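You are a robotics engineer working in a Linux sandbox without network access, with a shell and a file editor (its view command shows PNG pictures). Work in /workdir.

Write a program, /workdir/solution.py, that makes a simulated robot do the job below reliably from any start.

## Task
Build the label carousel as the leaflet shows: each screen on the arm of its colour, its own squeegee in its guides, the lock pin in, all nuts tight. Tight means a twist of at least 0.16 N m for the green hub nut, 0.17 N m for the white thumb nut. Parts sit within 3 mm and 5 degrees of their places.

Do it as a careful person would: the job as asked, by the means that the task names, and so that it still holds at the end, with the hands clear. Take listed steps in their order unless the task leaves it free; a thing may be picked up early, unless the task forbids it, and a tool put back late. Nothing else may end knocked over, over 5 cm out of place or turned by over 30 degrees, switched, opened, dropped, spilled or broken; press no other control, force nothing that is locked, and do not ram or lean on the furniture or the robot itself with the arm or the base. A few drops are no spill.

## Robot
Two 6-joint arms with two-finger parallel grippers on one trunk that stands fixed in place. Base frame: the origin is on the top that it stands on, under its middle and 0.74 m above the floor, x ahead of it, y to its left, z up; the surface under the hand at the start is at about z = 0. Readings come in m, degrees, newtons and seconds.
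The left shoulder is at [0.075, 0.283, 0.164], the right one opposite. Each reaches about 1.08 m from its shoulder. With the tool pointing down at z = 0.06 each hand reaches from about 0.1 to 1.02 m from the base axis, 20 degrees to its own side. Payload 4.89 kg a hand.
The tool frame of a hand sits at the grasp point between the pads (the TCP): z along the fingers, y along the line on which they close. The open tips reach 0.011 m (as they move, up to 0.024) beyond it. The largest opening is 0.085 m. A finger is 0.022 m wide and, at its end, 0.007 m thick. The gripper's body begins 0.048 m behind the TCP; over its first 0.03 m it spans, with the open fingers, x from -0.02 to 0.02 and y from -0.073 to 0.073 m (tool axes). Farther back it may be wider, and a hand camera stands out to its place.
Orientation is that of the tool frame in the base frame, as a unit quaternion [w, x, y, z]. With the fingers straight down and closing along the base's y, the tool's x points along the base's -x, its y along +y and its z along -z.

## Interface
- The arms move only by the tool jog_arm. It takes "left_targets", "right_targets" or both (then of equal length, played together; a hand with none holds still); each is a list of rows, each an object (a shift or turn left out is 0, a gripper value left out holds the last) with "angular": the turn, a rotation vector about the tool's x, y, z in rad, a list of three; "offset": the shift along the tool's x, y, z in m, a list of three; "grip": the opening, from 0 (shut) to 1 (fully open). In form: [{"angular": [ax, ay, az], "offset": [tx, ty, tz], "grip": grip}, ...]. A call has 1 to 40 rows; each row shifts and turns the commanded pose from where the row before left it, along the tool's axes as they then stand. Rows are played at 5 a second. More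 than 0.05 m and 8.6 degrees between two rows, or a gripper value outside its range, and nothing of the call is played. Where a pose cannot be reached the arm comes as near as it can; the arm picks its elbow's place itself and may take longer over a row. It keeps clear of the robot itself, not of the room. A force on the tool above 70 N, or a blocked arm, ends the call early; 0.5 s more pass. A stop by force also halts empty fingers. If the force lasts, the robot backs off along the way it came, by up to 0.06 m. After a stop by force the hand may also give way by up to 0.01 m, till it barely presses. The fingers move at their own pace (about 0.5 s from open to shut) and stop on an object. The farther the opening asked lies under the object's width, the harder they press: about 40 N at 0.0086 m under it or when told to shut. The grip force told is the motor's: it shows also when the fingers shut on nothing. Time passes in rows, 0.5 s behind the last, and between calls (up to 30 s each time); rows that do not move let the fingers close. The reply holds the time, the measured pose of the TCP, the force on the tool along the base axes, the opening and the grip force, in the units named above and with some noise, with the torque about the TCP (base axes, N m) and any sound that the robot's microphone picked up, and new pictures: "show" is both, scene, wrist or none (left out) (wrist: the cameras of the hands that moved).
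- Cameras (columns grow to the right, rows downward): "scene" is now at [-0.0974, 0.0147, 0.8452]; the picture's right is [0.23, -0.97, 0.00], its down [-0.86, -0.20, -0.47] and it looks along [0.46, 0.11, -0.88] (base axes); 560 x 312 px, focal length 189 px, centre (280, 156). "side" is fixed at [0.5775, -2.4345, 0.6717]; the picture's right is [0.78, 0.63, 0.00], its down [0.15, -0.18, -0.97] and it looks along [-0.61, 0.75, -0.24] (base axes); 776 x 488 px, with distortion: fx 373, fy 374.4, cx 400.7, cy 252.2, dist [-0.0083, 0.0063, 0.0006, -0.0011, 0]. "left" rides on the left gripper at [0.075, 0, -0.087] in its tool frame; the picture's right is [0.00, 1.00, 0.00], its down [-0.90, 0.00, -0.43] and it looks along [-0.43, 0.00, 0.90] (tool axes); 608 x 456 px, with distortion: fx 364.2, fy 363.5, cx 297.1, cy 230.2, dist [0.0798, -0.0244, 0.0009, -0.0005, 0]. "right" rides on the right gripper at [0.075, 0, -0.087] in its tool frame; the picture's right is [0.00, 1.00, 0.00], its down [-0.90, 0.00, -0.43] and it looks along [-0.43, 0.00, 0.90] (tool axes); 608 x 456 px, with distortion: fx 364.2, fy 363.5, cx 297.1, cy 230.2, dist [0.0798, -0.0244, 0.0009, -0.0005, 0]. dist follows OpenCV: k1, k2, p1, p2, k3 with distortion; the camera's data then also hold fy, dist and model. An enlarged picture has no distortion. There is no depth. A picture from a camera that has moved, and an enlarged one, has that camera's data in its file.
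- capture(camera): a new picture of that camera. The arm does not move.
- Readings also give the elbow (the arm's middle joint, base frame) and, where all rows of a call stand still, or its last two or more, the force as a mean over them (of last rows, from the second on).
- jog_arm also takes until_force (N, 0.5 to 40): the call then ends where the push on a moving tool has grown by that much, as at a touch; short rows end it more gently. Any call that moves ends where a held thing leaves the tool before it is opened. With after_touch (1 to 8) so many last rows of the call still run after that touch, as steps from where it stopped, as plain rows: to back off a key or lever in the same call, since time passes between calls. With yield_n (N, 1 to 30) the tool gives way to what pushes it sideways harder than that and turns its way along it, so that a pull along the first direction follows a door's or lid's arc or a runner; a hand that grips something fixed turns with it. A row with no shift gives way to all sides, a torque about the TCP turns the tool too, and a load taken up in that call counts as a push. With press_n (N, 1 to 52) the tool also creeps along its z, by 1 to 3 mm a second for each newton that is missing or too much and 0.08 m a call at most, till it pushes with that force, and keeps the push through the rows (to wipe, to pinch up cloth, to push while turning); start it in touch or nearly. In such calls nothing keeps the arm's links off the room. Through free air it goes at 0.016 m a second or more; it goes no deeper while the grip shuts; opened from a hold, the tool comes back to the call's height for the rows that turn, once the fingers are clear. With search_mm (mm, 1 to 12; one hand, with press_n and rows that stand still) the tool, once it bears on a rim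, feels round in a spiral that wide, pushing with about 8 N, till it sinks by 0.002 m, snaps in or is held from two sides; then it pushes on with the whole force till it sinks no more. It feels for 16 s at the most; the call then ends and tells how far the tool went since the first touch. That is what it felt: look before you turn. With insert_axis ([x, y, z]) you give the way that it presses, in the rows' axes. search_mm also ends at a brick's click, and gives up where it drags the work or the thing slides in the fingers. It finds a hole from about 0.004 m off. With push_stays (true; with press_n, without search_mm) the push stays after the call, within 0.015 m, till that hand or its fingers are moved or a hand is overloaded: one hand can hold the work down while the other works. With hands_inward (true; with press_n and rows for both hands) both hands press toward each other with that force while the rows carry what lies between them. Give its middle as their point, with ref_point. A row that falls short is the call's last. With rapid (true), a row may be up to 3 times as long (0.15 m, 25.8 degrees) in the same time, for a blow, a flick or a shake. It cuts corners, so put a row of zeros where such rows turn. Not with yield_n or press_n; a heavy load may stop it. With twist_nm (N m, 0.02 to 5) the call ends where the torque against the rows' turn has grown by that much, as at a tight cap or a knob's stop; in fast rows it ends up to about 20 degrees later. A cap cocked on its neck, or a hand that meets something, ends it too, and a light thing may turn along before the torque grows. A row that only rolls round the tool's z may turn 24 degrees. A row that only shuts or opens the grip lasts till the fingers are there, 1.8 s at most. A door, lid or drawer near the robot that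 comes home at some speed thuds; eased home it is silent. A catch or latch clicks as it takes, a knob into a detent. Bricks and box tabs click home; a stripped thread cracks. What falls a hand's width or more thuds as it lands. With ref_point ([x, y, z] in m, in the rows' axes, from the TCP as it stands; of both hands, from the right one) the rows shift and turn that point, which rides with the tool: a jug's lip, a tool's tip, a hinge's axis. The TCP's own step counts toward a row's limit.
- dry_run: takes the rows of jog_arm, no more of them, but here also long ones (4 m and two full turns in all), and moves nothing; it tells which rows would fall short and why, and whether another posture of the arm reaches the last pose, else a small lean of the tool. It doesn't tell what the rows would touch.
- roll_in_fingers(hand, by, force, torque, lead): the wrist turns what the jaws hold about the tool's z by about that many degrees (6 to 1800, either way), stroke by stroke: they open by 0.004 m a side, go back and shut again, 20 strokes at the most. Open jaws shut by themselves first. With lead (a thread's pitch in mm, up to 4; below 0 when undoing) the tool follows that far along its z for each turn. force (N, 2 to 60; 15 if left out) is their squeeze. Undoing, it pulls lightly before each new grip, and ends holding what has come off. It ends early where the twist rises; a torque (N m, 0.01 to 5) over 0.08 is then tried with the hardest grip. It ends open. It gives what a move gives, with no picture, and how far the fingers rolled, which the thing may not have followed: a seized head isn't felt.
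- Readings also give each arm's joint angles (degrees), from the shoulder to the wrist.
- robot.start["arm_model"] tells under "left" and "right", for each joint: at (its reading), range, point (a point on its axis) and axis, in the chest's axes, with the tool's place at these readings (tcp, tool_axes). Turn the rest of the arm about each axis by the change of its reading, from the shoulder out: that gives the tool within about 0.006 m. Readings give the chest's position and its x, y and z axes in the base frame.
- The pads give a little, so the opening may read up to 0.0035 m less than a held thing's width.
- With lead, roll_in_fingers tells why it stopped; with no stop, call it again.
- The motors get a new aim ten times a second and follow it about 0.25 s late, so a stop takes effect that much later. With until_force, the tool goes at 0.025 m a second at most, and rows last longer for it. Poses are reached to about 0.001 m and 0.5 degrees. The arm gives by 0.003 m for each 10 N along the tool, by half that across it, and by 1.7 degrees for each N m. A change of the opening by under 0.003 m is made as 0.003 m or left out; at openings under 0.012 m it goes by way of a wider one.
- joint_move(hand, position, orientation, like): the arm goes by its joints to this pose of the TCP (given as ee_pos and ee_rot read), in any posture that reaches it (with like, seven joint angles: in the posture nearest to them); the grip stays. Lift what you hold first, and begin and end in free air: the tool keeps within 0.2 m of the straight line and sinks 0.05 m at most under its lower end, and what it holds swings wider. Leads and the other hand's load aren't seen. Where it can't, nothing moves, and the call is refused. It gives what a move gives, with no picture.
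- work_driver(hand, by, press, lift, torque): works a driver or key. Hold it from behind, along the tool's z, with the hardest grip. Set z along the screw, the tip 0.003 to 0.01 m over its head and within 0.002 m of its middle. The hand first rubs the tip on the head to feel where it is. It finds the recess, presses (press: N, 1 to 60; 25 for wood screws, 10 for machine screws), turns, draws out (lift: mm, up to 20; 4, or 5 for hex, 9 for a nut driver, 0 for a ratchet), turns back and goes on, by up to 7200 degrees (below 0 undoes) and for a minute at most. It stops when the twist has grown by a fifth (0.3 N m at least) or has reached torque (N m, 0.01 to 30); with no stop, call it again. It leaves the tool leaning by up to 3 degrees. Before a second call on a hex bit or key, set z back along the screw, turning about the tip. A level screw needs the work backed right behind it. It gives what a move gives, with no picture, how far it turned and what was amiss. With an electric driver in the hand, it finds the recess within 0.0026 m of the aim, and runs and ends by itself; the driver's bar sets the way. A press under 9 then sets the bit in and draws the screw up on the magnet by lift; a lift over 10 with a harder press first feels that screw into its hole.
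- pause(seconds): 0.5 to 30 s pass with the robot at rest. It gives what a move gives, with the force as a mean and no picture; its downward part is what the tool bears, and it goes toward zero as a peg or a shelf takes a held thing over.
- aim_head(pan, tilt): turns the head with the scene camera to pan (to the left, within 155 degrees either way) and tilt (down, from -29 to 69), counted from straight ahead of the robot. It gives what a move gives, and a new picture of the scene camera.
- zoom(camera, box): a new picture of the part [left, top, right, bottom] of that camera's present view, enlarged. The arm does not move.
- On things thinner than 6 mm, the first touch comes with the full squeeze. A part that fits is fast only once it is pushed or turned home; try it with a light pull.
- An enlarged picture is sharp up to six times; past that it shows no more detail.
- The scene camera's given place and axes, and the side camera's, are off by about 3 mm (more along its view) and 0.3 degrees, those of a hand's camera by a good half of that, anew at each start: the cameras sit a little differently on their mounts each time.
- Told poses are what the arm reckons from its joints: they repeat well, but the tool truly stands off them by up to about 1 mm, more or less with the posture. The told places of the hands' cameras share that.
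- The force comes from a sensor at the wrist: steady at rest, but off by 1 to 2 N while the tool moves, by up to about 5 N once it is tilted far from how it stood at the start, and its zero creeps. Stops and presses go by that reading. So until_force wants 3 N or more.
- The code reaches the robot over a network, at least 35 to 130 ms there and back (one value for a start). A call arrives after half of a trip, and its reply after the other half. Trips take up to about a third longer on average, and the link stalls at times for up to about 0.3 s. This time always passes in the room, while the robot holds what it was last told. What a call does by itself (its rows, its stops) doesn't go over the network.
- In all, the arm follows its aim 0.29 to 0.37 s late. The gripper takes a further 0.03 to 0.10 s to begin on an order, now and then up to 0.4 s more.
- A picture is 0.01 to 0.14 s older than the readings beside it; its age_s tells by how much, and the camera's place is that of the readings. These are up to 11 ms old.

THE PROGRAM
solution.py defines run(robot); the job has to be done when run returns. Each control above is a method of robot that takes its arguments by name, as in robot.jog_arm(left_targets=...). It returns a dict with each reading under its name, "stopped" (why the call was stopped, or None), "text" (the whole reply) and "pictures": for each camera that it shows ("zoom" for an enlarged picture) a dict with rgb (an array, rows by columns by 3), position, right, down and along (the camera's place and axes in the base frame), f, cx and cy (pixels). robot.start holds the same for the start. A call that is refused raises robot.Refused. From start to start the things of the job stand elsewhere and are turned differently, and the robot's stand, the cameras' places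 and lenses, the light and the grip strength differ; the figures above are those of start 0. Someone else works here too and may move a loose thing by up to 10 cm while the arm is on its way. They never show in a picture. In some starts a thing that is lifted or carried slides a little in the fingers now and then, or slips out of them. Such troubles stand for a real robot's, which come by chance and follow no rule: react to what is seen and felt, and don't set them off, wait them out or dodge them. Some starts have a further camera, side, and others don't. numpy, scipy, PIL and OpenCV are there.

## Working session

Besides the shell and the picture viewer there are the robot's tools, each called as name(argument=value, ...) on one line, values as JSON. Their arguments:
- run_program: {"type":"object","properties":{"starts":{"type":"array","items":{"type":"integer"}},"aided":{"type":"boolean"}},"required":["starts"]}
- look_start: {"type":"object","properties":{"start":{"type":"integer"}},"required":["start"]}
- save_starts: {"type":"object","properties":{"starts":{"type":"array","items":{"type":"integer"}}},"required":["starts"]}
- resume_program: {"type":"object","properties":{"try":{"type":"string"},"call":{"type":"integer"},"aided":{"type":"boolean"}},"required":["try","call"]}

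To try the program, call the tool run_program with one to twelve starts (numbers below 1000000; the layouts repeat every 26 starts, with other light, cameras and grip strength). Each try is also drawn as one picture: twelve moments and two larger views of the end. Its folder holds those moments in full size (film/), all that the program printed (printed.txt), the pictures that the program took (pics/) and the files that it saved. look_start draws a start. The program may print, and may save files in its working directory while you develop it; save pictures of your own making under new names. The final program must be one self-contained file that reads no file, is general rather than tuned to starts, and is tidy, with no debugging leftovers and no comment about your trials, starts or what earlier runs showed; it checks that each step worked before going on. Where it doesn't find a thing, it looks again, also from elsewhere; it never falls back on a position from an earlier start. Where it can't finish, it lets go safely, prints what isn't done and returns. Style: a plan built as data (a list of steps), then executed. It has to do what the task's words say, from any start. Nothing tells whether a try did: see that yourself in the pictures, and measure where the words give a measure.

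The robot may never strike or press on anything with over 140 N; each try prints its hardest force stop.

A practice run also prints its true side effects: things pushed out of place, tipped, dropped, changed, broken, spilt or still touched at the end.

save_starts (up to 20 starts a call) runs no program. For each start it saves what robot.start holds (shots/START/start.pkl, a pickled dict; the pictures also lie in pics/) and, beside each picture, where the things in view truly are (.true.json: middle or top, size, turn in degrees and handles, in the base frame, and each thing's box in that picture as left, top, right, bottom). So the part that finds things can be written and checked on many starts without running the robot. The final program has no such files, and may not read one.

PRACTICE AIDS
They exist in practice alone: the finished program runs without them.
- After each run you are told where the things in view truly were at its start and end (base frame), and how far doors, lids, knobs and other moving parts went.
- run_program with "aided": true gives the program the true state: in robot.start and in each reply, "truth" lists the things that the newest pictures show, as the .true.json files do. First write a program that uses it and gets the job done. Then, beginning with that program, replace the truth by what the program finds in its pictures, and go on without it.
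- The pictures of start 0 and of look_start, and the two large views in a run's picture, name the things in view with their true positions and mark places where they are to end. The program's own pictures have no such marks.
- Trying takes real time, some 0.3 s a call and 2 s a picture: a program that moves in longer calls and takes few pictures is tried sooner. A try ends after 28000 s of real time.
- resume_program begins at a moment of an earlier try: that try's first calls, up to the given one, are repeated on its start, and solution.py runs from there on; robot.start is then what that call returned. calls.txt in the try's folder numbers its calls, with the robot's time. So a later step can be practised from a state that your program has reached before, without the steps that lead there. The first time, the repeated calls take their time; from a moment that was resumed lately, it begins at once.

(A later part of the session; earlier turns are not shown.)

run_program(starts=[184,185,187,188,192,193,195,200,201,202,204,207])

```text
start 184: the program ran to its end; ended at 1596 s after 789 calls; force stops 0; side effects: none; picture: runs/051_start184/film.png
truly, at the start (base frame, m): carousel base middle [0.313, 0.459, 0.047], turned -88.0 degrees; white platen middle [0.364, 0.318, 0.006], turned -92.0 degrees; brass bearing ring middle [0.096, 0.279, 0.004], turned 24.0 degrees; four-armed rotor middle [0.378, 0.7, 0.017], turned -168.0 degrees; white collar middle [0.258, 0.116, 0.004], turned 124.0 degrees; yellow screen middle [0.516, 0.326, 0.014], turned 9.0 degrees; small yellow squeegee middle [0.517, 0.181, 0.033], turned -90.0 degrees; red screen middle [0.165, 0.621, 0.014], turned 166.0 degrees; small red squeegee middle [0.449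, 0.181, 0.033], turned -90.0 degrees; blue screen middle [0.533, 0.599, 0.014], turned -178.0 degrees; small blue squeegee middle [0.551, 0.181, 0.033], turned -90.0 degrees; black screen middle [0.216, 0.289, 0.014], turned 78.0 degrees; small black squeegee middle [0.483, 0.181, 0.033], turned -90.0 degrees; orange lock pin middle [0.436, 0.565, 0.007], turned 0.0 degrees; white thumb nut middle [0.615, 0.198, 0.008], turned -158.0 degrees; white thumb nut middle [0.353, 0.241, 0.008], turned -116.0 degrees
truly, at the end (base frame, m): carousel base middle [0.313, 0.459, 0.047], turned -89.0 degrees; white platen middle [0.247, 0.457, 0.052], turned -89.0 degrees; four-armed rotor middle [0.374, 0.46, 0.071], turned -89.0 degrees; yellow screen middle [0.27, 0.457, 0.076], turned -89.0 degrees; small yellow squeegee middle [0.214, 0.456, 0.091], turned -89.0 degrees; red screen middle [0.377, 0.356, 0.076], turned 1.0 degrees; small red squeegee middle [0.379, 0.3, 0.091], turned 1.0 degrees; blue screen middle [0.478, 0.462, 0.076], turned 91.0 degrees; small blue squeegee middle [0.534, 0.464, 0.091], turned -89.0 degrees; black screen middle [0.371, 0.564, 0.076], turned -178.0 degrees; small black squeegee middle [0.37, 0.619, 0.091], turned 2.0 degrees; orange lock pin middle [0.35, 0.434, 0.061], turned -96.0 degrees; green hub nut middle [0.374, 0.46, 0.09], turned 59.0 degrees; white thumb nut middle [0.434, 0.461, 0.085], turned -165.0 degrees; white thumb nut middle [0.376, 0.4, 0.085], turned -46.0 degrees; white thumb nut middle [0.314, 0.459, 0.085], turned 25.0 degrees
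[99] slide on bearing ring (base): the bearing ring is not in the fingers

start 185: the program ran to its end; ended at 1662 s after 863 calls; force stops 0; side effects: none; picture: runs/051_start185/film.png
truly, at the start (base frame, m): carousel base middle [0.339, 0.26, 0.047], turned -90.0 degrees; white platen middle [0.393, 0.096, 0.006], turned 113.0 degrees; four-armed rotor middle [0.4, 0.498, 0.017], turned -90.0 degrees; white collar middle [0.665, -0.004, 0.004], turned -48.0 degrees; yellow screen middle [0.503, 0.112, 0.014], turned 1.0 degrees; red screen middle [0.219, 0.414, 0.014], turned -84.0 degrees; blue screen middle [0.525, 0.403, 0.014], turned 180.0 degrees; small blue squeegee middle [0.551, -0.019, 0.033], turned -90.0 degrees; black screen middle [0.275, 0.117, 0.014], turned 0.0 degrees; exposure box leaflet middle [0.692, -0.4, 0.133], turned -90.0 degrees; carousel leaflet middle [0.688, 0.277, 0.133], turned -89.0 degrees; exposure tube middle [0.415, -0.204, 0.02], turned -90.0 degrees; light switch rocker middle [0.25, 0.585, 0.453], turned to 7.0 degrees (shut -7.0, open 7.0); exposure box middle [0.45, -0.4, 0.038], turned -90.0 degrees; exposure tube middle [0.415, -0.166, 0.02], turned -90.0 degrees; exposure tube middle [0.415, -0.128, 0.02], turned -90.0 degrees
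truly, at the end (base frame, m): carousel base middle [0.339, 0.26, 0.047], turned -90.0 degrees; four-armed rotor middle [0.4, 0.259, 0.071], turned -90.0 degrees; yellow screen middle [0.296, 0.261, 0.076], turned -91.0 degrees; small yellow squeegee middle [0.24, 0.261, 0.091], turned -91.0 degrees; red screen middle [0.399, 0.155, 0.076], turned -1.0 degrees; small red squeegee middle [0.398, 0.099, 0.091], turned -1.0 degrees; blue screen middle [0.504, 0.258, 0.076], turned 89.0 degrees; small blue squeegee middle [0.56, 0.258, 0.091], turned -91.0 degrees; black screen middle [0.401, 0.364, 0.076], turned 180.0 degrees; small black squeegee middle [0.401, 0.419, 0.091], turned 0.0 degrees; orange lock pin middle [0.374, 0.234, 0.061], turned -131.0 degrees; green hub nut middle [0.4, 0.26, 0.09], turned -120.0 degrees; white thumb nut middle [0.401, 0.319, 0.085], turned -34.0 degrees; white thumb nut middle [0.46, 0.259, 0.085], turned 111.0 degrees; white thumb nut middle [0.34, 0.259, 0.085], turned -159.0 degrees; white thumb nut middle [0.4, 0.199, 0.085], turned -12.0 degrees
truly, parts that move: light switch rocker turns from -7 (shut) to 7 (open) degrees: 7 at the start, 7 to 7 on the way, 7 at the end
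[833] slide on black squeegee (black screen): the black screen is not where it was

start 187: the program ran to its end; ended at 1507 s after 749 calls; force stops 0; side effects: none; picture: runs/051_start187/film.png
truly, at the start (base frame, m): carousel base middle [0.339, 0.26, 0.047], turned -90.0 degrees; white platen middle [0.1, 0.295, 0.006], turned -29.0 degrees; brass bearing ring middle [0.333, -0.024, 0.004], turned -1.0 degrees; four-armed rotor middle [0.4, 0.498, 0.017], turned -90.0 degrees; yellow screen middle [0.491, 0.11, 0.014], turned -2.0 degrees; small yellow squeegee middle [0.517, -0.019, 0.033], turned -90.0 degrees; red screen middle [0.275, 0.403, 0.014], turned 180.0 degrees; small red squeegee middle [0.449, -0.019, 0.033], turned -90.0 degrees; blue screen middle [0.525, 0.403, 0.014], turned 180.0 degrees; small blue squeegee middle [0.551, -0.019, 0.033], turned -90.0 degrees; black screen middle [0.33, 0.098, 0.014], turned -61.0 degrees; small black squeegee middle [0.483, -0.019, 0.033], turned -90.0 degrees; green hub nut middle [0.385, -0.041, 0.008], turned 8.0 degrees; white thumb nut middle [0.268, -0.06, 0.008], turned 59.0 degrees; white thumb nut middle [0.178, 0.013, 0.008], turned 113.0 degrees; white thumb nut middle [0.083, 0.056, 0.008], turned -57.0 degrees
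truly, at the end (base frame, m): carousel base middle [0.339, 0.26, 0.047], turned -90.0 degrees; white platen middle [0.272, 0.26, 0.052], turned -90.0 degrees; four-armed rotor middle [0.4, 0.259, 0.071], turned -90.0 degrees; yellow screen middle [0.296, 0.26, 0.076], turned -91.0 degrees; small yellow squeegee middle [0.24, 0.261, 0.091], turned -91.0 degrees; red screen middle [0.401, 0.155, 0.076], turned 0.0 degrees; small red squeegee middle [0.4, 0.1, 0.091], turned 0.0 degrees; blue screen middle [0.505, 0.259, 0.076], turned 89.0 degrees; small blue squeegee middle [0.56, 0.257, 0.091], turned -91.0 degrees; black screen middle [0.401, 0.364, 0.076], turned 179.0 degrees; small black squeegee middle [0.402, 0.419, 0.091], turned -1.0 degrees; orange lock pin middle [0.374, 0.234, 0.061], turned -121.0 degrees; green hub nut middle [0.4, 0.26, 0.09], turned 30.0 degrees; white thumb nut middle [0.4, 0.199, 0.085], turned 56.0 degrees; white thumb nut middle [0.46, 0.26, 0.085], turned 85.0 degrees; white thumb nut middle [0.4, 0.319, 0.085], turned -59.0 degrees
[215] lock lock pin (rotor): the lock pin is not in the fingers

start 188: the program crashed; ended at 3319 s after 1501 calls; force stops 0; side effects: none; picture: runs/051_start188/film.png
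truly, at the start (base frame, m): carousel base middle [0.19, 0.243, 0.047], turned 90.0 degrees; white platen middle [0.526, 0.204, 0.006], turned 163.0 degrees; brass bearing ring middle [0.651, -0.08, 0.004], turned -142.0 degrees; four-armed rotor middle [0.395, 0.443, 0.017], turned -86.0 degrees; yellow screen middle [0.419, 0.078, 0.014], turned -108.0 degrees; small yellow squeegee middle [0.517, -0.069, 0.033], turned -90.0 degrees; red screen middle [0.179, 0.422, 0.014], turned -171.0 degrees; small red squeegee middle [0.449, -0.069, 0.033], turned -90.0 degrees; blue screen middle [0.525, 0.353, 0.014], turned 180.0 degrees; small blue squeegee middle [0.551, -0.069, 0.033], turned -90.0 degrees; black screen middle [0.236, 0.097, 0.014], turned -1.0 degrees; small black squeegee middle [0.483, -0.069, 0.033], turned -90.0 degrees; green hub nut middle [0.345, -0.053, 0.008], turned 170.0 degrees; white thumb nut middle [0.581, -0.15, 0.008], turned -118.0 degrees; exposure box leaflet middle [0.692, -0.45, 0.133], turned -90.0 degrees; carousel leaflet middle [0.684, 0.194, 0.133], turned -91.0 degrees
truly, at the end (base frame, m): carousel base middle [0.265, 0.216, 0.047], turned 85.0 degrees; white platen middle [0.332, 0.21, 0.052], turned 84.0 degrees; four-armed rotor middle [0.205, 0.222, 0.071], turned 85.0 degrees; yellow screen middle [0.419, 0.078, 0.014], turned -108.0 degrees; small yellow squeegee middle [0.517, -0.069, 0.033], turned -90.0 degrees; red screen middle [0.214, 0.422, 0.014], turned -170.0 degrees; small red squeegee middle [0.449, -0.069, 0.033], turned -90.0 degrees; blue screen middle [0.525, 0.353, 0.014], turned 180.0 degrees; small blue squeegee middle [0.551, -0.069, 0.033], turned -90.0 degrees; black screen middle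 [0.209, -0.111, 0.02], turned -120.0 degrees; small black squeegee middle [0.483, -0.069, 0.033], turned -90.0 degrees; green hub nut middle [0.345, -0.053, 0.008], turned 170.0 degrees; white thumb nut middle [0.138, 0.098, 0.008], turned -29.0 degrees; white thumb nut middle [0.45, 0.251, 0.008], turned 10.0 degrees; carousel leaflet middle [0.684, 0.194, 0.133], turned -91.0 degrees
[97] set up base: the black screen is not where it was
[344] slide on bearing ring (base): the right arm did not get where it was sent (stopped in row 5 (right hand): the held thing left the tool; the commanded pose is now the measured one)
[344] slide on bearing ring (base): the bearing ring is not in the fingers
[814] slide on collar (rotor): the collar is not to be seen
[1138] slide on collar (rotor): the collar is not to be seen
[1471] slide on collar (rotor): the collar is not to be seen
dev cap

start 192: the program ran to its end; ended at 2028 s after 985 calls; force stops 0; side effects: none; picture: runs/051_start192/film.png
truly, at the start (base frame, m): carousel base middle [0.339, 0.46, 0.047], turned -90.0 degrees; white platen middle [0.374, 0.354, 0.006], turned -92.0 degrees; brass bearing ring middle [0.339, 0.184, 0.004], turned -176.0 degrees; four-armed rotor middle [0.373, 0.695, 0.017], turned 94.0 degrees; yellow screen middle [0.525, 0.317, 0.014], turned 0.0 degrees; small yellow squeegee middle [0.517, 0.181, 0.033], turned -90.0 degrees; red screen middle [0.143, 0.593, 0.014], turned -28.0 degrees; small red squeegee middle [0.449, 0.181, 0.033], turned -90.0 degrees; blue screen middle [0.52, 0.6, 0.014], turned 177.0 degrees; small blue squeegee middle [0.551, 0.181, 0.033], turned -90.0 degrees; black screen middle [0.203, 0.337, 0.014], turned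 100.0 degrees; small black squeegee middle [0.483, 0.181, 0.033], turned -90.0 degrees; orange lock pin middle [0.494, 0.493, 0.007], turned 53.0 degrees; green hub nut middle [0.257, 0.225, 0.008], turned -86.0 degrees; white thumb nut middle [0.617, 0.21, 0.008], turned -31.0 degrees; white thumb nut middle [0.417, 0.264, 0.008], turned -136.0 degrees
truly, at the end (base frame, m): carousel base middle [0.339, 0.46, 0.047], turned -90.0 degrees; white platen middle [0.272, 0.46, 0.052], turned -91.0 degrees; four-armed rotor middle [0.4, 0.459, 0.071], turned -91.0 degrees; yellow screen middle [0.296, 0.46, 0.076], turned -91.0 degrees; small yellow squeegee middle [0.24, 0.461, 0.091], turned -91.0 degrees; red screen middle [0.399, 0.355, 0.076], turned -1.0 degrees; small red squeegee middle [0.398, 0.299, 0.091], turned -1.0 degrees; blue screen middle [0.505, 0.458, 0.076], turned 90.0 degrees; small blue squeegee middle [0.56, 0.458, 0.091], turned -90.0 degrees; black screen middle [0.402, 0.563, 0.076], turned 179.0 degrees; small black squeegee middle [0.404, 0.619, 0.091], turned -1.0 degrees; orange lock pin middle [0.374, 0.434, 0.062], turned -117.0 degrees; green hub nut middle [0.4, 0.46, 0.09], turned -35.0 degrees; white thumb nut middle [0.34, 0.46, 0.085], turned 45.0 degrees; white thumb nut middle [0.46, 0.459, 0.085], turned -125.0 degrees; white thumb nut middle [0.4, 0.399, 0.085], turned 174.0 degrees
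[282] screw on hub nut (rotor): the hub nut is not in the fingers

start 193: the program ran to its end; ended at 1525 s after 801 calls; force stops 0; side effects: none; picture: runs/051_start193/film.png
truly, at the start (base frame, m): carousel base middle [0.313, 0.364, 0.047], turned -91.0 degrees; white platen middle [0.378, 0.219, 0.006], turned 168.0 degrees; four-armed rotor middle [0.356, 0.597, 0.017], turned -91.0 degrees; white collar middle [0.53, 0.008, 0.004], turned -92.0 degrees; yellow screen middle [0.515, 0.231, 0.014], turned -4.0 degrees; small yellow squeegee middle [0.517, 0.081, 0.033], turned -90.0 degrees; red screen middle [0.173, 0.57, 0.014], turned 55.0 degrees; small red squeegee middle [0.449, 0.081, 0.033], turned -90.0 degrees; blue screen middle [0.531, 0.476, 0.014], turned 176.0 degrees; small blue squeegee middle [0.551, 0.081, 0.033], turned -90.0 degrees; black screen middle [0.275, 0.217, 0.014], turned 0.0 degrees; small black squeegee middle [0.483, 0.081, 0.033], turned -90.0 degrees; orange lock pin middle [0.517, 0.351, 0.007], turned -43.0 degrees; white thumb nut middle [0.598, 0.035, 0.008], turned 159.0 degrees; exposure tube middle [0.415, -0.066, 0.02], turned -90.0 degrees; exposure tube middle [0.415, -0.104, 0.02], turned -90.0 degrees
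truly, at the end (base frame, m): carousel base middle [0.313, 0.364, 0.047], turned -92.0 degrees; white platen middle [0.246, 0.365, 0.052], turned -92.0 degrees; four-armed rotor middle [0.374, 0.362, 0.071], turned -92.0 degrees; yellow screen middle [0.269, 0.365, 0.076], turned -92.0 degrees; small yellow squeegee middle [0.214, 0.366, 0.091], turned 88.0 degrees; red screen middle [0.37, 0.258, 0.076], turned -2.0 degrees; small red squeegee middle [0.368, 0.202, 0.091], turned -2.0 degrees; blue screen middle [0.478, 0.359, 0.076], turned 88.0 degrees; small blue squeegee middle [0.533, 0.357, 0.091], turned -91.0 degrees; black screen middle [0.376, 0.466, 0.076], turned 179.0 degrees; small black squeegee middle [0.377, 0.521, 0.091], turned -1.0 degrees; orange lock pin middle [0.348, 0.337, 0.061], turned -110.0 degrees; green hub nut middle [0.374, 0.362, 0.09], turned 164.0 degrees; white thumb nut middle [0.375, 0.422, 0.085], turned 126.0 degrees; white thumb nut middle [0.434, 0.36, 0.085], turned -173.0 degrees; white thumb nut middle [0.372, 0.302, 0.085], turned -94.0 degrees
truly, parts that move: light switch rocker turns from -7 (shut) to 7 (open) degrees: 7 at the start, 7 to 7 on the way, 7 at the end
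[354] slide on blue screen (rotor): the left arm did not get where it was sent (stopped in row 5 (left hand): the held thing left the tool; the commanded pose is now the measured one)
[354] slide on blue screen (rotor): the blue screen is not in the fingers

start 195: the program ran to its end; ended at 1414 s after 757 calls; force stops 0; side effects: none; picture: runs/051_start195/film.png
truly, at the start (base frame, m): carousel base middle [0.186, 0.257, 0.047], turned 90.0 degrees; white platen middle [0.335, 0.133, 0.006], turned 23.0 degrees; brass bearing ring middle [0.566, -0.061, 0.004], turned 169.0 degrees; four-armed rotor middle [0.348, 0.436, 0.017], turned -89.0 degrees; white collar middle [0.191, -0.156, 0.004], turned -111.0 degrees; yellow screen middle [0.475, 0.067, 0.014], turned 0.0 degrees; small yellow squeegee middle [0.467, -0.069, 0.033], turned -90.0 degrees; red screen middle [0.198, 0.423, 0.014], turned -172.0 degrees; small red squeegee middle [0.399, -0.069, 0.033], turned -90.0 degrees; blue screen middle [0.475, 0.353, 0.014], turned 180.0 degrees; small blue squeegee middle [0.501, -0.069, 0.033], turned -90.0 degrees; black screen middle [0.221, 0.058, 0.014], turned 0.0 degrees; small black squeegee middle [0.433, -0.069, 0.033], turned -90.0 degrees; orange lock pin middle [0.454, 0.209, 0.007], turned 132.0 degrees; green hub nut middle [0.165, -0.067, 0.008], turned -59.0 degrees; white thumb nut middle [0.304, -0.019, 0.008], turned -119.0 degrees
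truly, at the end (base frame, m): carousel base middle [0.26, 0.207, 0.047], turned 80.0 degrees; white platen middle [0.326, 0.197, 0.052], turned -100.0 degrees; brass bearing ring middle [0.2, 0.217, 0.05], turned -159.0 degrees; four-armed rotor middle [0.2, 0.217, 0.071], turned 80.0 degrees; yellow screen middle [0.303, 0.199, 0.076], turned 80.0 degrees; small yellow squeegee middle [0.358, 0.191, 0.091], turned -100.0 degrees; red screen middle [0.219, 0.32, 0.076], turned 169.0 degrees; small red squeegee middle [0.229, 0.374, 0.091], turned -11.0 degrees; blue screen middle [0.098, 0.236, 0.076], turned -100.0 degrees; small blue squeegee middle [0.043, 0.246, 0.091], turned -101.0 degrees; black screen middle [0.182, 0.115, 0.076], turned -11.0 degrees; small black squeegee middle [0.171, 0.06, 0.091], turned -11.0 degrees; orange lock pin middle [0.23, 0.238, 0.061], turned 15.0 degrees; green hub nut middle [0.2, 0.217, 0.09], turned -19.0 degrees; white thumb nut middle [0.211, 0.276, 0.085], turned -117.0 degrees; white thumb nut middle [0.19, 0.158, 0.085], turned 33.0 degrees
[327] slide on red screen (rotor): the red screen is not where it was

start 200: the program ran to its end; ended at 1619 s after 831 calls; force stops 0; side effects: none; picture: runs/051_start200/film.png
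truly, at the start (base frame, m): carousel base middle [0.306, 0.572, 0.047], turned -87.0 degrees; white platen middle [0.384, 0.431, 0.006], turned -59.0 degrees; brass bearing ring middle [0.653, 0.349, 0.004], turned -37.0 degrees; four-armed rotor middle [0.4, 0.798, 0.017], turned -90.0 degrees; yellow screen middle [0.505, 0.474, 0.014], turned 2.0 degrees; small yellow squeegee middle [0.517, 0.281, 0.033], turned -90.0 degrees; red screen middle [0.178, 0.766, 0.014], turned -126.0 degrees; small red squeegee middle [0.449, 0.281, 0.033], turned -90.0 degrees; blue screen middle [0.525, 0.703, 0.014], turned 180.0 degrees; small blue squeegee middle [0.551, 0.281, 0.033], turned -90.0 degrees; black screen middle [0.272, 0.405, 0.014], turned 0.0 degrees; small black squeegee middle [0.483, 0.281, 0.033], turned -90.0 degrees; orange lock pin middle [0.132, 0.56, 0.007], turned 158.0 degrees; green hub nut middle [0.618, 0.228, 0.008], turned 150.0 degrees; white thumb nut middle [0.312, 0.3, 0.008], turned 107.0 degrees; white thumb nut middle [0.532, 0.127, 0.008], turned 127.0 degrees
truly, at the end (base frame, m): carousel base middle [0.306, 0.571, 0.047], turned -87.0 degrees; white platen middle [0.239, 0.568, 0.052], turned -87.0 degrees; four-armed rotor middle [0.367, 0.574, 0.071], turned -87.0 degrees; yellow screen middle [0.263, 0.57, 0.076], turned -88.0 degrees; small yellow squeegee middle [0.208, 0.567, 0.091], turned -88.0 degrees; red screen middle [0.373, 0.47, 0.076], turned 3.0 degrees; small red squeegee middle [0.376, 0.415, 0.091], turned 3.0 degrees; blue screen middle [0.471, 0.58, 0.076], turned 93.0 degrees; small blue squeegee middle [0.527, 0.584, 0.091], turned -86.0 degrees; black screen middle [0.363, 0.678, 0.076], turned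 -178.0 degrees; small black squeegee middle [0.361, 0.734, 0.091], turned 3.0 degrees; orange lock pin middle [0.343, 0.548, 0.061], turned -111.0 degrees; green hub nut middle [0.367, 0.575, 0.09], turned -154.0 degrees; white thumb nut middle [0.427, 0.577, 0.085], turned 159.0 degrees; white thumb nut middle [0.365, 0.634, 0.085], turned 154.0 degrees; white thumb nut middle [0.37, 0.514, 0.085], turned -108.0 degrees
[553] screw on thumb nut (blue screen): the thumb nut is not in the fingers

start 201: the program ran to its end; ended at 1771 s after 523 calls; force stops 0; side effects: none; picture: runs/051_start201/film.png
truly, at the start (base frame, m): carousel base middle [0.35, 0.585, 0.047], turned -98.0 degrees; white platen middle [0.137, 0.579, 0.006], turned -105.0 degrees; brass bearing ring middle [0.629, 0.309, 0.004], turned 152.0 degrees; four-armed rotor middle [0.4, 0.798, 0.017], turned -90.0 degrees; white collar middle [0.537, 0.127, 0.004], turned 16.0 degrees; yellow screen middle [0.525, 0.417, 0.014], turned 0.0 degrees; small yellow squeegee middle [0.517, 0.281, 0.033], turned -90.0 degrees; red screen middle [0.155, 0.713, 0.014], turned 5.0 degrees; small red squeegee middle [0.449, 0.281, 0.033], turned -90.0 degrees; blue screen middle [0.525, 0.703, 0.014], turned 180.0 degrees; small blue squeegee middle [0.551, 0.281, 0.033], turned -90.0 degrees; black screen middle [0.3, 0.381, 0.014], turned -81.0 degrees; small black squeegee middle [0.483, 0.281, 0.033], turned -90.0 degrees; orange lock pin middle [0.391, 0.476, 0.007], turned 83.0 degrees; green hub nut middle [0.172, 0.233, 0.008], turned 160.0 degrees; white thumb nut middle [0.419, 0.435, 0.008], turned -110.0 degrees
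truly, at the end (base frame, m): carousel base middle [0.35, 0.584, 0.047], turned -98.0 degrees; white platen middle [0.284, 0.594, 0.052], turned 81.0 degrees; brass bearing ring middle [0.411, 0.575, 0.05], turned -113.0 degrees; four-armed rotor middle [0.411, 0.575, 0.071], turned -99.0 degrees; yellow screen middle [0.307, 0.592, 0.076], turned -99.0 degrees; small yellow squeegee middle [0.517, 0.281, 0.033], turned -90.0 degrees; red screen middle [0.393, 0.472, 0.073], turned -10.0 degrees; small red squeegee middle [0.449, 0.281, 0.033], turned -90.0 degrees; blue screen middle [0.513, 0.555, 0.074], turned 78.0 degrees; small blue squeegee middle [0.551, 0.281, 0.033], turned -90.0 degrees; black screen middle [0.23, 0.467, 0.024], turned -84.0 degrees; small black squeegee middle [0.483, 0.281, 0.033], turned -90.0 degrees; orange lock pin middle [0.382, 0.554, 0.063], turned 27.0 degrees; green hub nut middle [0.41, 0.575, 0.09], turned -161.0 degrees; white thumb nut middle [0.419, 0.435, 0.008], turned -110.0 degrees; white thumb nut middle [0.316, 0.473, 0.008], turned 144.0 degrees
[394] slide on black screen (rotor): the left arm did not get where it was sent (stopped in row 7 (left hand): the held thing left the tool; the commanded pose is now the measured one)
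[394] slide on black screen (rotor): the black screen is not in the fingers
[412] slide on black screen (rotor): the black screen is not where it was
[430] slide on black screen (rotor): the black screen is not where it was
[448] slide on black screen (rotor): the black screen is not where it was
[457] slide on black screen (rotor): the black screen is not where it was
[466] slide on black screen (rotor): the black screen is not where it was
[475] slide on black screen (rotor): the black screen is not where it was
[484] slide on black screen (rotor): the black screen is not where it was
[497] slide on black screen (rotor): the black screen is not where it was
[509] slide on black screen (rotor): the black screen is not where it was
[521] slide on black screen (rotor): the black screen is not where it was
[521] FAILED 12 black screen

start 202: the program ran to its end; ended at 1747 s after 886 calls; force stops 0; side effects: none; picture: runs/051_start202/film.png
truly, at the start (base frame, m): carousel base middle [0.326, 0.376, 0.047], turned -89.0 degrees; white platen middle [0.357, 0.149, 0.006], turned -173.0 degrees; brass bearing ring middle [0.656, 0.067, 0.004], turned -17.0 degrees; four-armed rotor middle [0.396, 0.595, 0.017], turned -92.0 degrees; white collar middle [0.456, 0.229, 0.004], turned -173.0 degrees; yellow screen middle [0.539, 0.343, 0.014], turned 0.0 degrees; small yellow squeegee middle [0.517, 0.081, 0.033], turned -90.0 degrees; red screen middle [0.2, 0.551, 0.014], turned -44.0 degrees; small red squeegee middle [0.449, 0.081, 0.033], turned -90.0 degrees; blue screen middle [0.532, 0.51, 0.014], turned 176.0 degrees; small blue squeegee middle [0.551, 0.081, 0.033], turned -90.0 degrees; black screen middle [0.232, 0.225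, 0.014], turned -13.0 degrees; small black squeegee middle [0.483, 0.081, 0.033], turned -90.0 degrees; orange lock pin middle [0.564, 0.191, 0.007], turned 70.0 degrees; white thumb nut middle [0.327, 0.228, 0.008], turned 18.0 degrees; white thumb nut middle [0.332, 0.067, 0.008], turned -120.0 degrees
truly, at the end (base frame, m): carousel base middle [0.326, 0.376, 0.047], turned -89.0 degrees; white platen middle [0.259, 0.375, 0.052], turned -89.0 degrees; four-armed rotor middle [0.387, 0.377, 0.071], turned -89.0 degrees; white collar middle [0.387, 0.377, 0.078], turned -141.0 degrees; yellow screen middle [0.283, 0.375, 0.076], turned -88.0 degrees; small yellow squeegee middle [0.227, 0.374, 0.091], turned -88.0 degrees; red screen middle [0.389, 0.273, 0.076], turned 1.0 degrees; small red squeegee middle [0.39, 0.217, 0.091], turned -178.0 degrees; blue screen middle [0.491, 0.378, 0.076], turned 90.0 degrees; small blue squeegee middle [0.547, 0.379, 0.091], turned -90.0 degrees; black screen middle [0.385, 0.481, 0.076], turned -179.0 degrees; small black squeegee middle [0.385, 0.537, 0.091], turned 1.0 degrees; orange lock pin middle [0.362, 0.352, 0.061], turned -132.0 degrees; green hub nut middle [0.387, 0.378, 0.09], turned -68.0 degrees; white thumb nut middle [0.388, 0.317, 0.085], turned -21.0 degrees; white thumb nut middle [0.447, 0.378, 0.085], turned 115.0 degrees

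start 204: the program ran to its end; ended at 1700 s after 864 calls; force stops 0; side effects: none; picture: runs/051_start204/film.png
truly, at the start (base frame, m): carousel base middle [0.308, 0.267, 0.047], turned -94.0 degrees; white platen middle [0.395, 0.097, 0.006], turned 102.0 degrees; brass bearing ring middle [0.164, 0.091, 0.004], turned 168.0 degrees; four-armed rotor middle [0.4, 0.498, 0.017], turned -90.0 degrees; yellow screen middle [0.53, 0.13, 0.014], turned -1.0 degrees; small yellow squeegee middle [0.517, -0.019, 0.033], turned -90.0 degrees; red screen middle [0.229, 0.458, 0.014], turned 156.0 degrees; small red squeegee middle [0.449, -0.019, 0.033], turned -90.0 degrees; blue screen middle [0.525, 0.403, 0.014], turned 180.0 degrees; small blue squeegee middle [0.551, -0.019, 0.033], turned -90.0 degrees; black screen middle [0.275, 0.117, 0.014], turned 0.0 degrees; small black squeegee middle [0.483, -0.019, 0.033], turned -90.0 degrees; orange lock pin middle [0.531, 0.301, 0.007], turned 76.0 degrees; green hub nut middle [0.322, -0.012, 0.008], turned -99.0 degrees; white thumb nut middle [0.024, 0.109, 0.008], turned 105.0 degrees; white thumb nut middle [0.159, -0.026, 0.008], turned 41.0 degrees
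truly, at the end (base frame, m): carousel base middle [0.308, 0.266, 0.047], turned -94.0 degrees; white platen middle [0.242, 0.271, 0.052], turned 86.0 degrees; four-armed rotor middle [0.369, 0.262, 0.071], turned -94.0 degrees; yellow screen middle [0.265, 0.268, 0.076], turned -93.0 degrees; small yellow squeegee middle [0.209, 0.271, 0.091], turned -94.0 degrees; red screen middle [0.361, 0.158, 0.076], turned -5.0 degrees; small red squeegee middle [0.357, 0.102, 0.091], turned -5.0 degrees; blue screen middle [0.473, 0.255, 0.076], turned 86.0 degrees; small blue squeegee middle [0.528, 0.251, 0.091], turned -94.0 degrees; black screen middle [0.376, 0.366, 0.076], turned 176.0 degrees; small black squeegee middle [0.381, 0.422, 0.091], turned -4.0 degrees; orange lock pin middle [0.342, 0.239, 0.061], turned -112.0 degrees; green hub nut middle [0.369, 0.262, 0.09], turned -81.0 degrees; white thumb nut middle [0.373, 0.322, 0.085], turned 65.0 degrees; white thumb nut middle [0.365, 0.202, 0.085], turned 161.0 degrees; white thumb nut middle [0.309, 0.266, 0.085], turned -68.0 degrees

start 207: the program ran to its end; ended at 1794 s after 923 calls; force stops 0; side effects: none; picture: runs/051_start207/film.png
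truly, at the start (base frame, m): carousel base middle [0.339, 0.56, 0.047], turned -90.0 degrees; white platen middle [0.403, 0.458, 0.006], turned -81.0 degrees; brass bearing ring middle [0.197, 0.201, 0.004], turned 14.0 degrees; four-armed rotor middle [0.366, 0.804, 0.017], turned 83.0 degrees; yellow screen middle [0.528, 0.431, 0.014], turned 1.0 degrees; small yellow squeegee middle [0.517, 0.281, 0.033], turned -90.0 degrees; red screen middle [0.146, 0.686, 0.014], turned -90.0 degrees; small red squeegee middle [0.449, 0.281, 0.033], turned -90.0 degrees; blue screen middle [0.517, 0.605, 0.014], turned 175.0 degrees; small blue squeegee middle [0.551, 0.281, 0.033], turned -90.0 degrees; black screen middle [0.281, 0.395, 0.014], turned -3.0 degrees; small black squeegee middle [0.483, 0.281, 0.033], turned -90.0 degrees; orange lock pin middle [0.153, 0.576, 0.007], turned -153.0 degrees; green hub nut middle [0.375, 0.375, 0.008], turned -139.0 degrees; white thumb nut middle [0.617, 0.228, 0.008], turned 60.0 degrees; light switch rocker middle [0.25, 0.885, 0.453], turned to 7.0 degrees (shut -7.0, open 7.0)
truly, at the end (base frame, m): carousel base middle [0.339, 0.56, 0.047], turned -90.0 degrees; white platen middle [0.272, 0.56, 0.052], turned -90.0 degrees; four-armed rotor middle [0.4, 0.559, 0.071], turned -91.0 degrees; yellow screen middle [0.296, 0.56, 0.076], turned -90.0 degrees; small yellow squeegee middle [0.24, 0.561, 0.091], turned -91.0 degrees; red screen middle [0.4, 0.455, 0.076], turned 0.0 degrees; small red squeegee middle [0.4, 0.399, 0.091], turned 0.0 degrees; blue screen middle [0.505, 0.558, 0.076], turned 89.0 degrees; small blue squeegee middle [0.561, 0.557, 0.091], turned -91.0 degrees; black screen middle [0.402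, 0.663, 0.076], turned 179.0 degrees; small black squeegee middle [0.403, 0.719, 0.091], turned -1.0 degrees; orange lock pin middle [0.374, 0.534, 0.061], turned 54.0 degrees; green hub nut middle [0.4, 0.56, 0.09], turned -103.0 degrees; white thumb nut middle [0.4, 0.499, 0.085], turned 126.0 degrees; white thumb nut middle [0.46, 0.559, 0.085], turned 152.0 degrees; white thumb nut middle [0.401, 0.619, 0.085], turned -87.0 degrees
truly, parts that move: light switch rocker turns from -7 (shut) to 7 (open) degrees: 7 at the start, 7 to 7 on the way, 7 at the end
```

```bash
cd /workdir; ls runs/051_start188 | head -50; cat dev/lg.sh; bash dev/lg.sh 051_start188 0 200 | cut -c1-220 | head -150
```

```text
calls.txt
film
film.png
log.txt
o045_collar.jpg
o045_thumb_nut.jpg
o046_platen.jpg
o047_black_screen.jpg
o048_yellow_screen.jpg
o049_red_screen.jpg
o050_rotor.jpg
o051_base.jpg
o052_hub_nut.jpg
o053_lock_pin.jpg
o054_thumb_nut.jpg
o055_bearing_ring.jpg
o056_bearing_ring.jpg
o057_bearing_ring.jpg
o058_thumb_nut.jpg
o062_bearing_ring.jpg
o063_bearing_ring.jpg
o067_blue_screen.jpg
o068_bearing_ring.jpg
o070_bearing_ring.jpg
o071_thumb_nut.jpg
o075_bearing_ring.jpg
o076_thumb_nut.jpg
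o082_black_screen.jpg
o091_held.jpg
o097_black_screen.jpg
o1000_collar.jpg
o1004_collar.jpg
o1005_collar.jpg
o1006_collar.jpg
o1014_collar.jpg
o1018_collar.jpg
o1020_collar.jpg
o1027_collar.jpg
o1028_collar.jpg
o1029_collar.jpg
o102_black_screen.jpg
o1033_collar.jpg
o1034_collar.jpg
o1038_collar.jpg
o1039_collar.jpg
o1043_collar.jpg
o1044_collar.jpg
o1045_collar.jpg
o1046_collar.jpg
o1054_collar.jpg
#!/bin/bash
# lg.sh run [from] [to]: compact log
grep -v "check.*no$\|joints allow a turn about the tool's z of: \[[-0-9., ]*\]$\|touch$\|mount \[" /workdir/runs/$1*/log.txt | awk -v a=${2:-0} -v b=${3:-99999} '{n=substr($1,2)+0; if(n>=a&&n<=b) print}' | cut -c1-${W:-210}
[0 t0 c0] STATE 0
[1 t0 c0]      > dry_run {} every row is in reach
[4 t4 c1]      > dry_run {} every row is in reach
[6 t12 c1]      > dry_run {} every row is in reach
[9 t16 c1]      > dry_run {} every row is in reach
[12 t21 c1]      > dry_run {} every row is in reach
[15 t23 c1]      > dry_run {} every row is in reach
[18 t28 c1]      > dry_run {} every row is in reach
[21 t32 c2]      > dry_run {} every row is in reach
[23 t40 c2]      > dry_run {} every row is in reach
[26 t46 c2]      > dry_run {} every row is in reach
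[29 t51 c2]      > dry_run {} every row is in reach
[32 t54 c2]      > dry_run {} every row is in reach
[35 t58 c2]      > dry_run {} every row is in reach
[39 t68 c3]      > dry_run {} every row is in reach
[42 t76 c5]      > dry_run {} every row is in reach
[45 t80 c13]   check collar (198.1 -86.0 0.0 yaw -0.0 lean 0.0) score 0.98 n 142 col 0.09 OK
[46 t80 c14]   check platen (524.4 204.3 -0.2 yaw 73.5 lean 0.1) score 0.96 n 281 col 0.30 OK
[47 t80 c15]   check black screen (235.0 200.7 -0.1 yaw -90.3 lean 0.0) score 0.92 n 469 col 0.29 OK
[48 t80 c20]   check yellow screen (517.3 45.2 -0.3 yaw 161.8 lean 0.1) score 0.91 n 505 col 0.56 OK
[49 t80 c21]   check red screen (194.3 318.5 -0.1 yaw 99.5 lean 0.1) score 0.97 n 301 col 0.60 OK
[50 t80 c21]   check rotor (393.1 443.0 -0.0 yaw -176.4 lean 0.0) score 0.85 n 291 col 0.47 OK
[51 t80 c25]   check base (126.9 242.6 -0.1 yaw -0.4 lean 0.0) score 0.77 n 367 col 0.26 OK
[52 t80 c25]   check hub nut (344.6 -52.9 -0.0 yaw -0.0 lean 0.0) score 0.94 n 162 col 0.53 OK
[53 t80 c25]   check lock pin (346.2 189.5 7.0 yaw 35.6 lean 90.0) score 0.84 n 117 col 0.63 OK
[54 t80 c27]   check thumb nut (136.8 97.8 -0.0 yaw 0.0 lean 0.0) score 0.97 n 131 col 1.11 OK
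[58 t80 c30]   check thumb nut (189.4 -13.9 -0.0 yaw 0.0 lean 0.0) score 0.96 n 129 col 0.55 OK
[58 t80 c30] STATE 1
[59 t80 c31]      > dry_run {} every row is in reach
[64 t110 c35]      > dry_run {} every row is in reach
[67 t118 c36]   check blue screen (525.0 248.1 -0.2 yaw 90.1 lean 0.0) score 0.95 n 502 col 0.20 OK
[71 t118 c40]   check thumb nut (355.8 253.0 -0.0 yaw -0.0 lean 0.0) score 0.96 n 130 col 0.61 OK
[72 t118 c40]      > dry_run {} every row is in reach
[75 t131 c41]   check bearing ring (650.3 -80.6 -0.1 yaw -0.0 lean 0.0) score 0.97 n 161 col 0.49 OK
[76 t131 c41]   check thumb nut (579.8 -150.8 -0.0 yaw 0.0 lean 0.0) score 0.96 n 125 col 0.57 OK
[76 t131 c61] WAY black screen right cost 0.28 pick (234.7 137.7 26.8 yaw -90.3 lean 0.0) place (245.2 -130.2 26.8 yaw 150.0 lean 0.0)
[77 t131 c61]      > dry_run {} every row is in reach
[80 t160 c61]      > dry_run {} every row is in reach
[82 t166 c61]   check black screen (236.5 200.9 -0.2 yaw -90.5 lean 0.0) score 0.94 n 359 col 0.34 OK
[84 t168 c61]      > dry_run {} every row is in reach
[89 t175 c61]      > dry_run {} every row is in reach
[91 t180 c61]   held score 0.96 n 320 change in tool [-0.67 -0.31 -0.15  0.    0.15 -0.03] opening 24.1
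[93 t182 c61]      > dry_run {} every row is in reach
[97 t187 c64] PRINT set up base: the black screen is not where it was
[98 t187 c65]      > dry_run {} every row is in reach
[102 t198 c69]   check black screen (300.9 -162.7 0.3 yaw 150.6 lean 0.0) score 0.71 n 356 col 0.52 OK
[103 t198 c73]      > dry_run {} every row is in reach
[106 t210 c73]      > dry_run {} every row is in reach
[109 t215 c74]      > dry_run {} every row is in reach
[112 t219 c74]      > dry_run {} every row is in reach
[117 t224 c76]      > dry_run {} every row is in reach
[120 t233 c76]      > dry_run {} every row is in reach
[123 t236 c76]      > dry_run {} every row is in reach
[128 t248 c78]      > dry_run {} every row is in reach
[130 t257 c78]      > dry_run {} every row is in reach
[134 t263 c79]      > dry_run {} every row is in reach
[138 t269 c80]      > dry_run {} every row is in reach
[141 t275 c80]      > dry_run {} every row is in reach
[143 t281 c80]      > dry_run {} every row is in reach
[146 t288 c81]      > dry_run {} every row is in reach
[150 t292 c83]      > dry_run {} every row is in reach
[154 t298 c83]      > dry_run {} every row is in reach
[159 t301 c84]      > dry_run {} every row is in reach
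[163 t306 c85]      > dry_run {} every row is in reach
[166 t312 c86]      > dry_run {} every row is in reach
[172 t316 c88]      > dry_run {} every row is in reach
[175 t324 c89]      > dry_run {} every row is in reach
[178 t328 c89]      > dry_run {} every row is in reach
[181 t337 c89]      > dry_run {} every row is in reach
[184 t344 c89]      > dry_run {} every row is in reach
[188 t348 c91]      > dry_run {} every row is in reach
[192 t354 c92]      > dry_run {} every row is in reach
[195 t362 c92]      > dry_run {} every row is in reach
[199 t371 c93]      > dry_run {} every row is in reach
```

View /workdir/runs/051_start188/film.png

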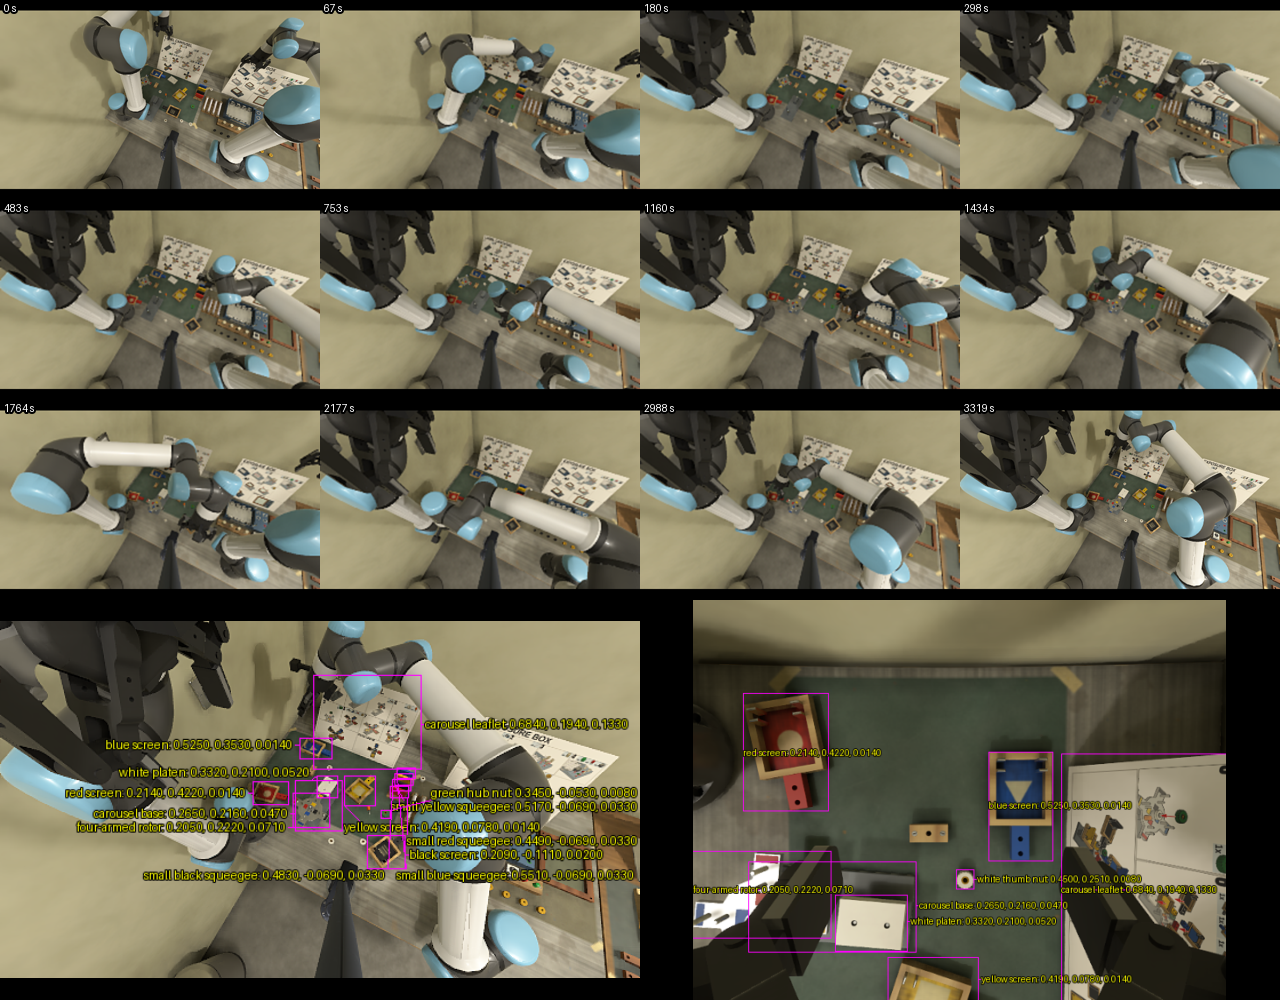

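```bash
cd /workdir && cat src/60_ways.py
```

```text
# ---------------------------------------------------------------- choosing how to take and set down a part

ABOVE = 0.07  # the hand comes straight down on a part from this height, and leaves the same way
GAP = 4 * MM  # between an opened finger and the part

# The tool's pose in the part's frame, the width, the dislike, and whether the hand comes along its fingers.
Grasp = namedtuple("Grasp", "tool width cost slant", defaults=(0.0, False))
Way = namedtuple("Way", "cost arm part grasp start goal")  # start and goal are poses of the part


def turns(symmetry):
    """The turns about z that leave a thing looking the same."""
    count = symmetry or 24
    return [turn("z", 2 * np.pi * k / count) for k in range(count)]


def grasps(shape, rest):
    """The ways to put the pads on a resting part.  They close level, and the hand may lean across that."""
    for grip in rest.grips:
        width = grip.width * MM
        headings = [grip.heading, grip.heading + 180] if rest.symmetry == 1 or rest.then else [grip.heading]
        for heading, lean in itertools.product(headings, sorted({*grip.leans, *(-lean for lean in grip.leans)})):
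            side = 11 * MM if lean >= 0 else -11 * MM  # the lower corner of the tips
            corner = flat(grip.x * MM, grip.y * MM, heading * DEG, grip.floor * MM) @ shift(side * (1 - abs(lean) / 45))
            tool = (inverse(rest.pose) @ corner @ POINTING_DOWN @ turn("y", lean * DEG)
                    @ shift(side, 0, -tip_reach(width)))
            balls = hand_balls(width + 2 * GAP)
            if (shape.distance(apply(tool, balls[:, :3])) > balls[:, 3] + balls[:, 4]).all():
                yield Grasp(tool, width, grip.cost)


def sets_down(grasp, rest):
    """Whether the hand stays over the bench with the part in a rest."""
    balls = hand_balls(grasp.width + 2 * GAP)
    return (apply(rest.pose @ grasp.tool, balls[:, :3])[:, 2] > balls[:, 3] + balls[:, 4]).all()


def alike(pose, rest):
    """The poses in which a resting part looks as it does in the given one."""
    return [pose @ inverse(rest.pose) @ spin @ rest.pose for spin in turns(rest.symmetry)]


def backed(tool, distance, slant):
    """The tool drawn back from a pose: straight up or, at a slant, along its fingers."""
    return tool @ shift(z=-distance) if slant else raised(tool, distance)


def sidestep(part):
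    """The level shift that brings a part out from under the rim of the robot's foot, where it cannot be lifted."""
    nearest = min((part.skin[:, None, :2] - FEET).reshape(-1, 2), key=norm)
    return shift(*unit(nearest) * max(0.0, FOOT_RADIUS + 2 * MM - norm(nearest)))


def cheapest(ways):
    return min(ways, key=lambda way: way.cost, default=None)


class Planner(Scene):
    """Chooses the arm and the grasp for a part, and a place to lay it down in between."""

    def costs(self, arm, tools, opening, obstacles, slant):
        """How awkward it is to come down to each tool pose; infinite where the hand cannot."""
        costs = np.full(len(tools), np.inf)
        tops = backed(tools, ABOVE, slant)
        free = self.space(arm, obstacles + [(TABLE, np.eye(4))], opening).clear_lines(tools, tops, 4)
        if free.any():
            postures, space = arm.chain.solve(tools[free]), self.space(arm, [], opening)
            room = np.minimum(space.clearance(postures), space.clearance(arm.chain.solve(tops[free])))
            margin = arm.chain.margin(postures)
            lean = np.arccos(np.clip(-tools[free, 2, 2], -1, 1))
            costs[free] = (np.clip(1 - room / 0.03, 0, 1) ** 2 + 0.5 * np.clip(1 - margin / (25 * DEG), 0, 1) ** 2
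                           + (lean / (50 * DEG)) ** 2 + 0.03 * postures[:, 5] ** 2)
        return costs + self.whims(len(costs))

    def table(self, arm, options, poses, obstacles, slant=False):
        """Costs for each grasp (rows) of a part at each pose (columns)."""
        costs = np.full((len(options), len(poses)), np.inf)
        for width in {grasp.width for grasp in options}:
            rows = [row for row, grasp in enumerate(options) if grasp.width == width]
            tools = np.array([pose @ options[row].tool for row in rows for pose in poses])
            costs[rows] = self.costs(arm, tools, width + 2 * GAP, obstacles, slant).reshape(len(rows), -1)
        return costs

    def usable(self, options, poses, obstacles, slant=False):
        """Each arm and grasp that works at one of the poses, with its cost and the best of those poses."""
        return [(costs.min() + grasp.cost, arm, grasp._replace(slant=slant), poses[costs.argmin()])
                for arm in self.arms for grasp, costs in zip(options, self.table(arm, options, poses, obstacles, slant))
                if np.isfinite(costs.min())]

    def takings(self, part, obstacles):
        """The ways to take a part from where it lies among obstacles; the plainest kind that there is."""
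        options, poses = list(grasps(part.shape, part.rest)), alike(part.pose, part.rest)
        aside = sidestep(part)
        points = apply(aside, part.skin)
        if aside[:2, 3].any() and distances(obstacles, points).min() < MM:
            return []
        rises = distances(obstacles, points + np.arange(0.03, 0.13, 0.01)[:, None, None] * UP).min() > 3 * MM
        usual = [grasp for grasp in options if grasp.cost < SPARE]
        leaning = [grasp for grasp in options if (part.pose @ grasp.tool)[2, 2] > -0.9]
        for kind, slant in [(usual, False), (options, False)] * int(rises) + [(leaning, True)]:
            ways = [(cost, arm, grasp, pose) for cost, arm, grasp, pose in self.usable(kind, poses, obstacles, slant)
                    if not aside[:2, 3].any() or self.table(arm, [grasp], [aside @ pose], obstacles, slant) < np.inf]
            if ways:
                return ways
        return []

    def onward(self, begun, poses, obstacles):
        """The costs (rows) of going on with each usable arm and grasp to each pose (columns)."""
        costs = np.full((len(begun), len(poses)), np.inf)
        for arm in self.arms:
            rows = [row for row, entry in enumerate(begun) if entry[1] is arm]
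            costs[rows] = self.table(arm, [begun[row][2] for row in rows], poses, obstacles)
        return costs + np.array([entry[0] for entry in begun]).reshape(-1, 1)

    def direct(self, part, goals, suits):
        """The best way to take a part and bring it to one of the goals, with a grasp that suits."""
        begun = [entry for entry in self.takings(part, self.things(part)) if suits(entry[2])]
        return cheapest(Way(costs.min() + 0.2 * self.parked(arm), arm, part, grasp, start, goals[costs.argmin()])
                        for (_, arm, grasp, start), costs in zip(begun, self.onward(begun, goals, self.things(part)))
                        if np.isfinite(costs.min()))

    def spots(self, shape, rest, obstacles):
        """Places on the mat, the roomiest first, each with the poses in which a part lies free there."""
        heights = np.array([[0, 0, 0], [0, 0, 0.03], [0, 0, 0.06]])[:, None]
        obstacles, points = obstacles + self.surroundings(), self.bench(0.04, MAT)
        room = np.minimum(distances(obstacles, points + heights).min(0), shape.radius + 0.05)
        centred = shift(*-apply(rest.pose, shape.middle) * [1, 1, 0]) @ rest.pose
        outline = apply(centred, shape.skin(16 * MM))
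        for x, y, _ in points[np.argsort(0.1 * norm(points[:, :2] - [0.35, 0.05]) - room)]:
            frames = [flat(x, y) @ spin for spin in turns(0 if rest.symmetry else 1)[::2]]
            poses = [frame @ centred for frame in frames
                     if distances(obstacles, apply(frame, outline) + heights).min() > 15 * MM]
            if poses:
                yield poses

    def detour(self, part, rest, goals, suits, ghosts):
        """The best way to lay a part down in a rest, clear of the ghosts, where it can be taken toward the goals."""
        now, ways = self.things(part), []
        begun = sorted((entry for entry in self.takings(part, now) if sets_down(entry[2], rest)),
                       key=lambda entry: entry[0])[:12]
        options = [grasp for grasp in grasps(part.shape, rest)
                   if (sets_down(grasp, rest.then) if rest.then else suits(grasp))]
        if rest.then:
            ending = [(0.0, arm, grasp) for arm in self.arms for grasp in options]
        else:
            ending = self.usable(options, goals, now)
        for count, poses in enumerate(self.spots(part.shape, rest, now + ghosts) if begun and ending else []):
            spun = [same for pose in poses for same in alike(pose, rest)[::1 if rest.symmetry else 2]]
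            onward = self.onward(ending, spun, now + ghosts).min(0).reshape(len(poses), -1).min(1)
            costs = self.onward(begun, spun, now) + np.repeat(onward, len(spun) // len(poses))
            row, column = np.unravel_index(costs.argmin(), costs.shape)
            if np.isfinite(costs[row, column]):
                ways.append(Way(costs[row, column], begun[row][1], part, *begun[row][2:], spun[column]))
            if len(ways) >= 5 or count >= 60:
                break
        return cheapest(ways)

    def drawings(self, part, distance):
        """The ways to draw a part by a distance, under the shut fingers' tips, to where it can be gripped."""
        others = self.things(part)
        top = shift(*apply(part.pose, part.shape.centres[0])[:2], part.skin[:, 2].max())
        tips = [Grasp(POINTING_DOWN @ turn("y", lean * DEG) @ shift(lean / 4 * MM, 0, -tip_reach(0)), 0)
                for lean in (0, 20, -20, 40, -40)]
        begun = self.usable(tips, [top @ spin for spin in turns(0)], others, slant=True)
        for motion in (shift(*distance * spin[:3, 0]) for spin in turns(12) if begun):
            track = part.skin + np.linspace(0.25, 1, 4)[:, None, None] * motion[:3, 3]
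            free = distances(others + self.surroundings(), track).min() > MM
            after = [entry[0] for entry in self.takings(Part(part.name, motion @ part.pose), others)] if free else []
            for cost, arm, grasp, pose in begun:
                if after and self.table(arm, [grasp], [motion @ pose], others, slant=True) < np.inf:
                    yield Way(cost + min(after) + 1 / len(after), arm, part, grasp, pose, motion @ pose)
```

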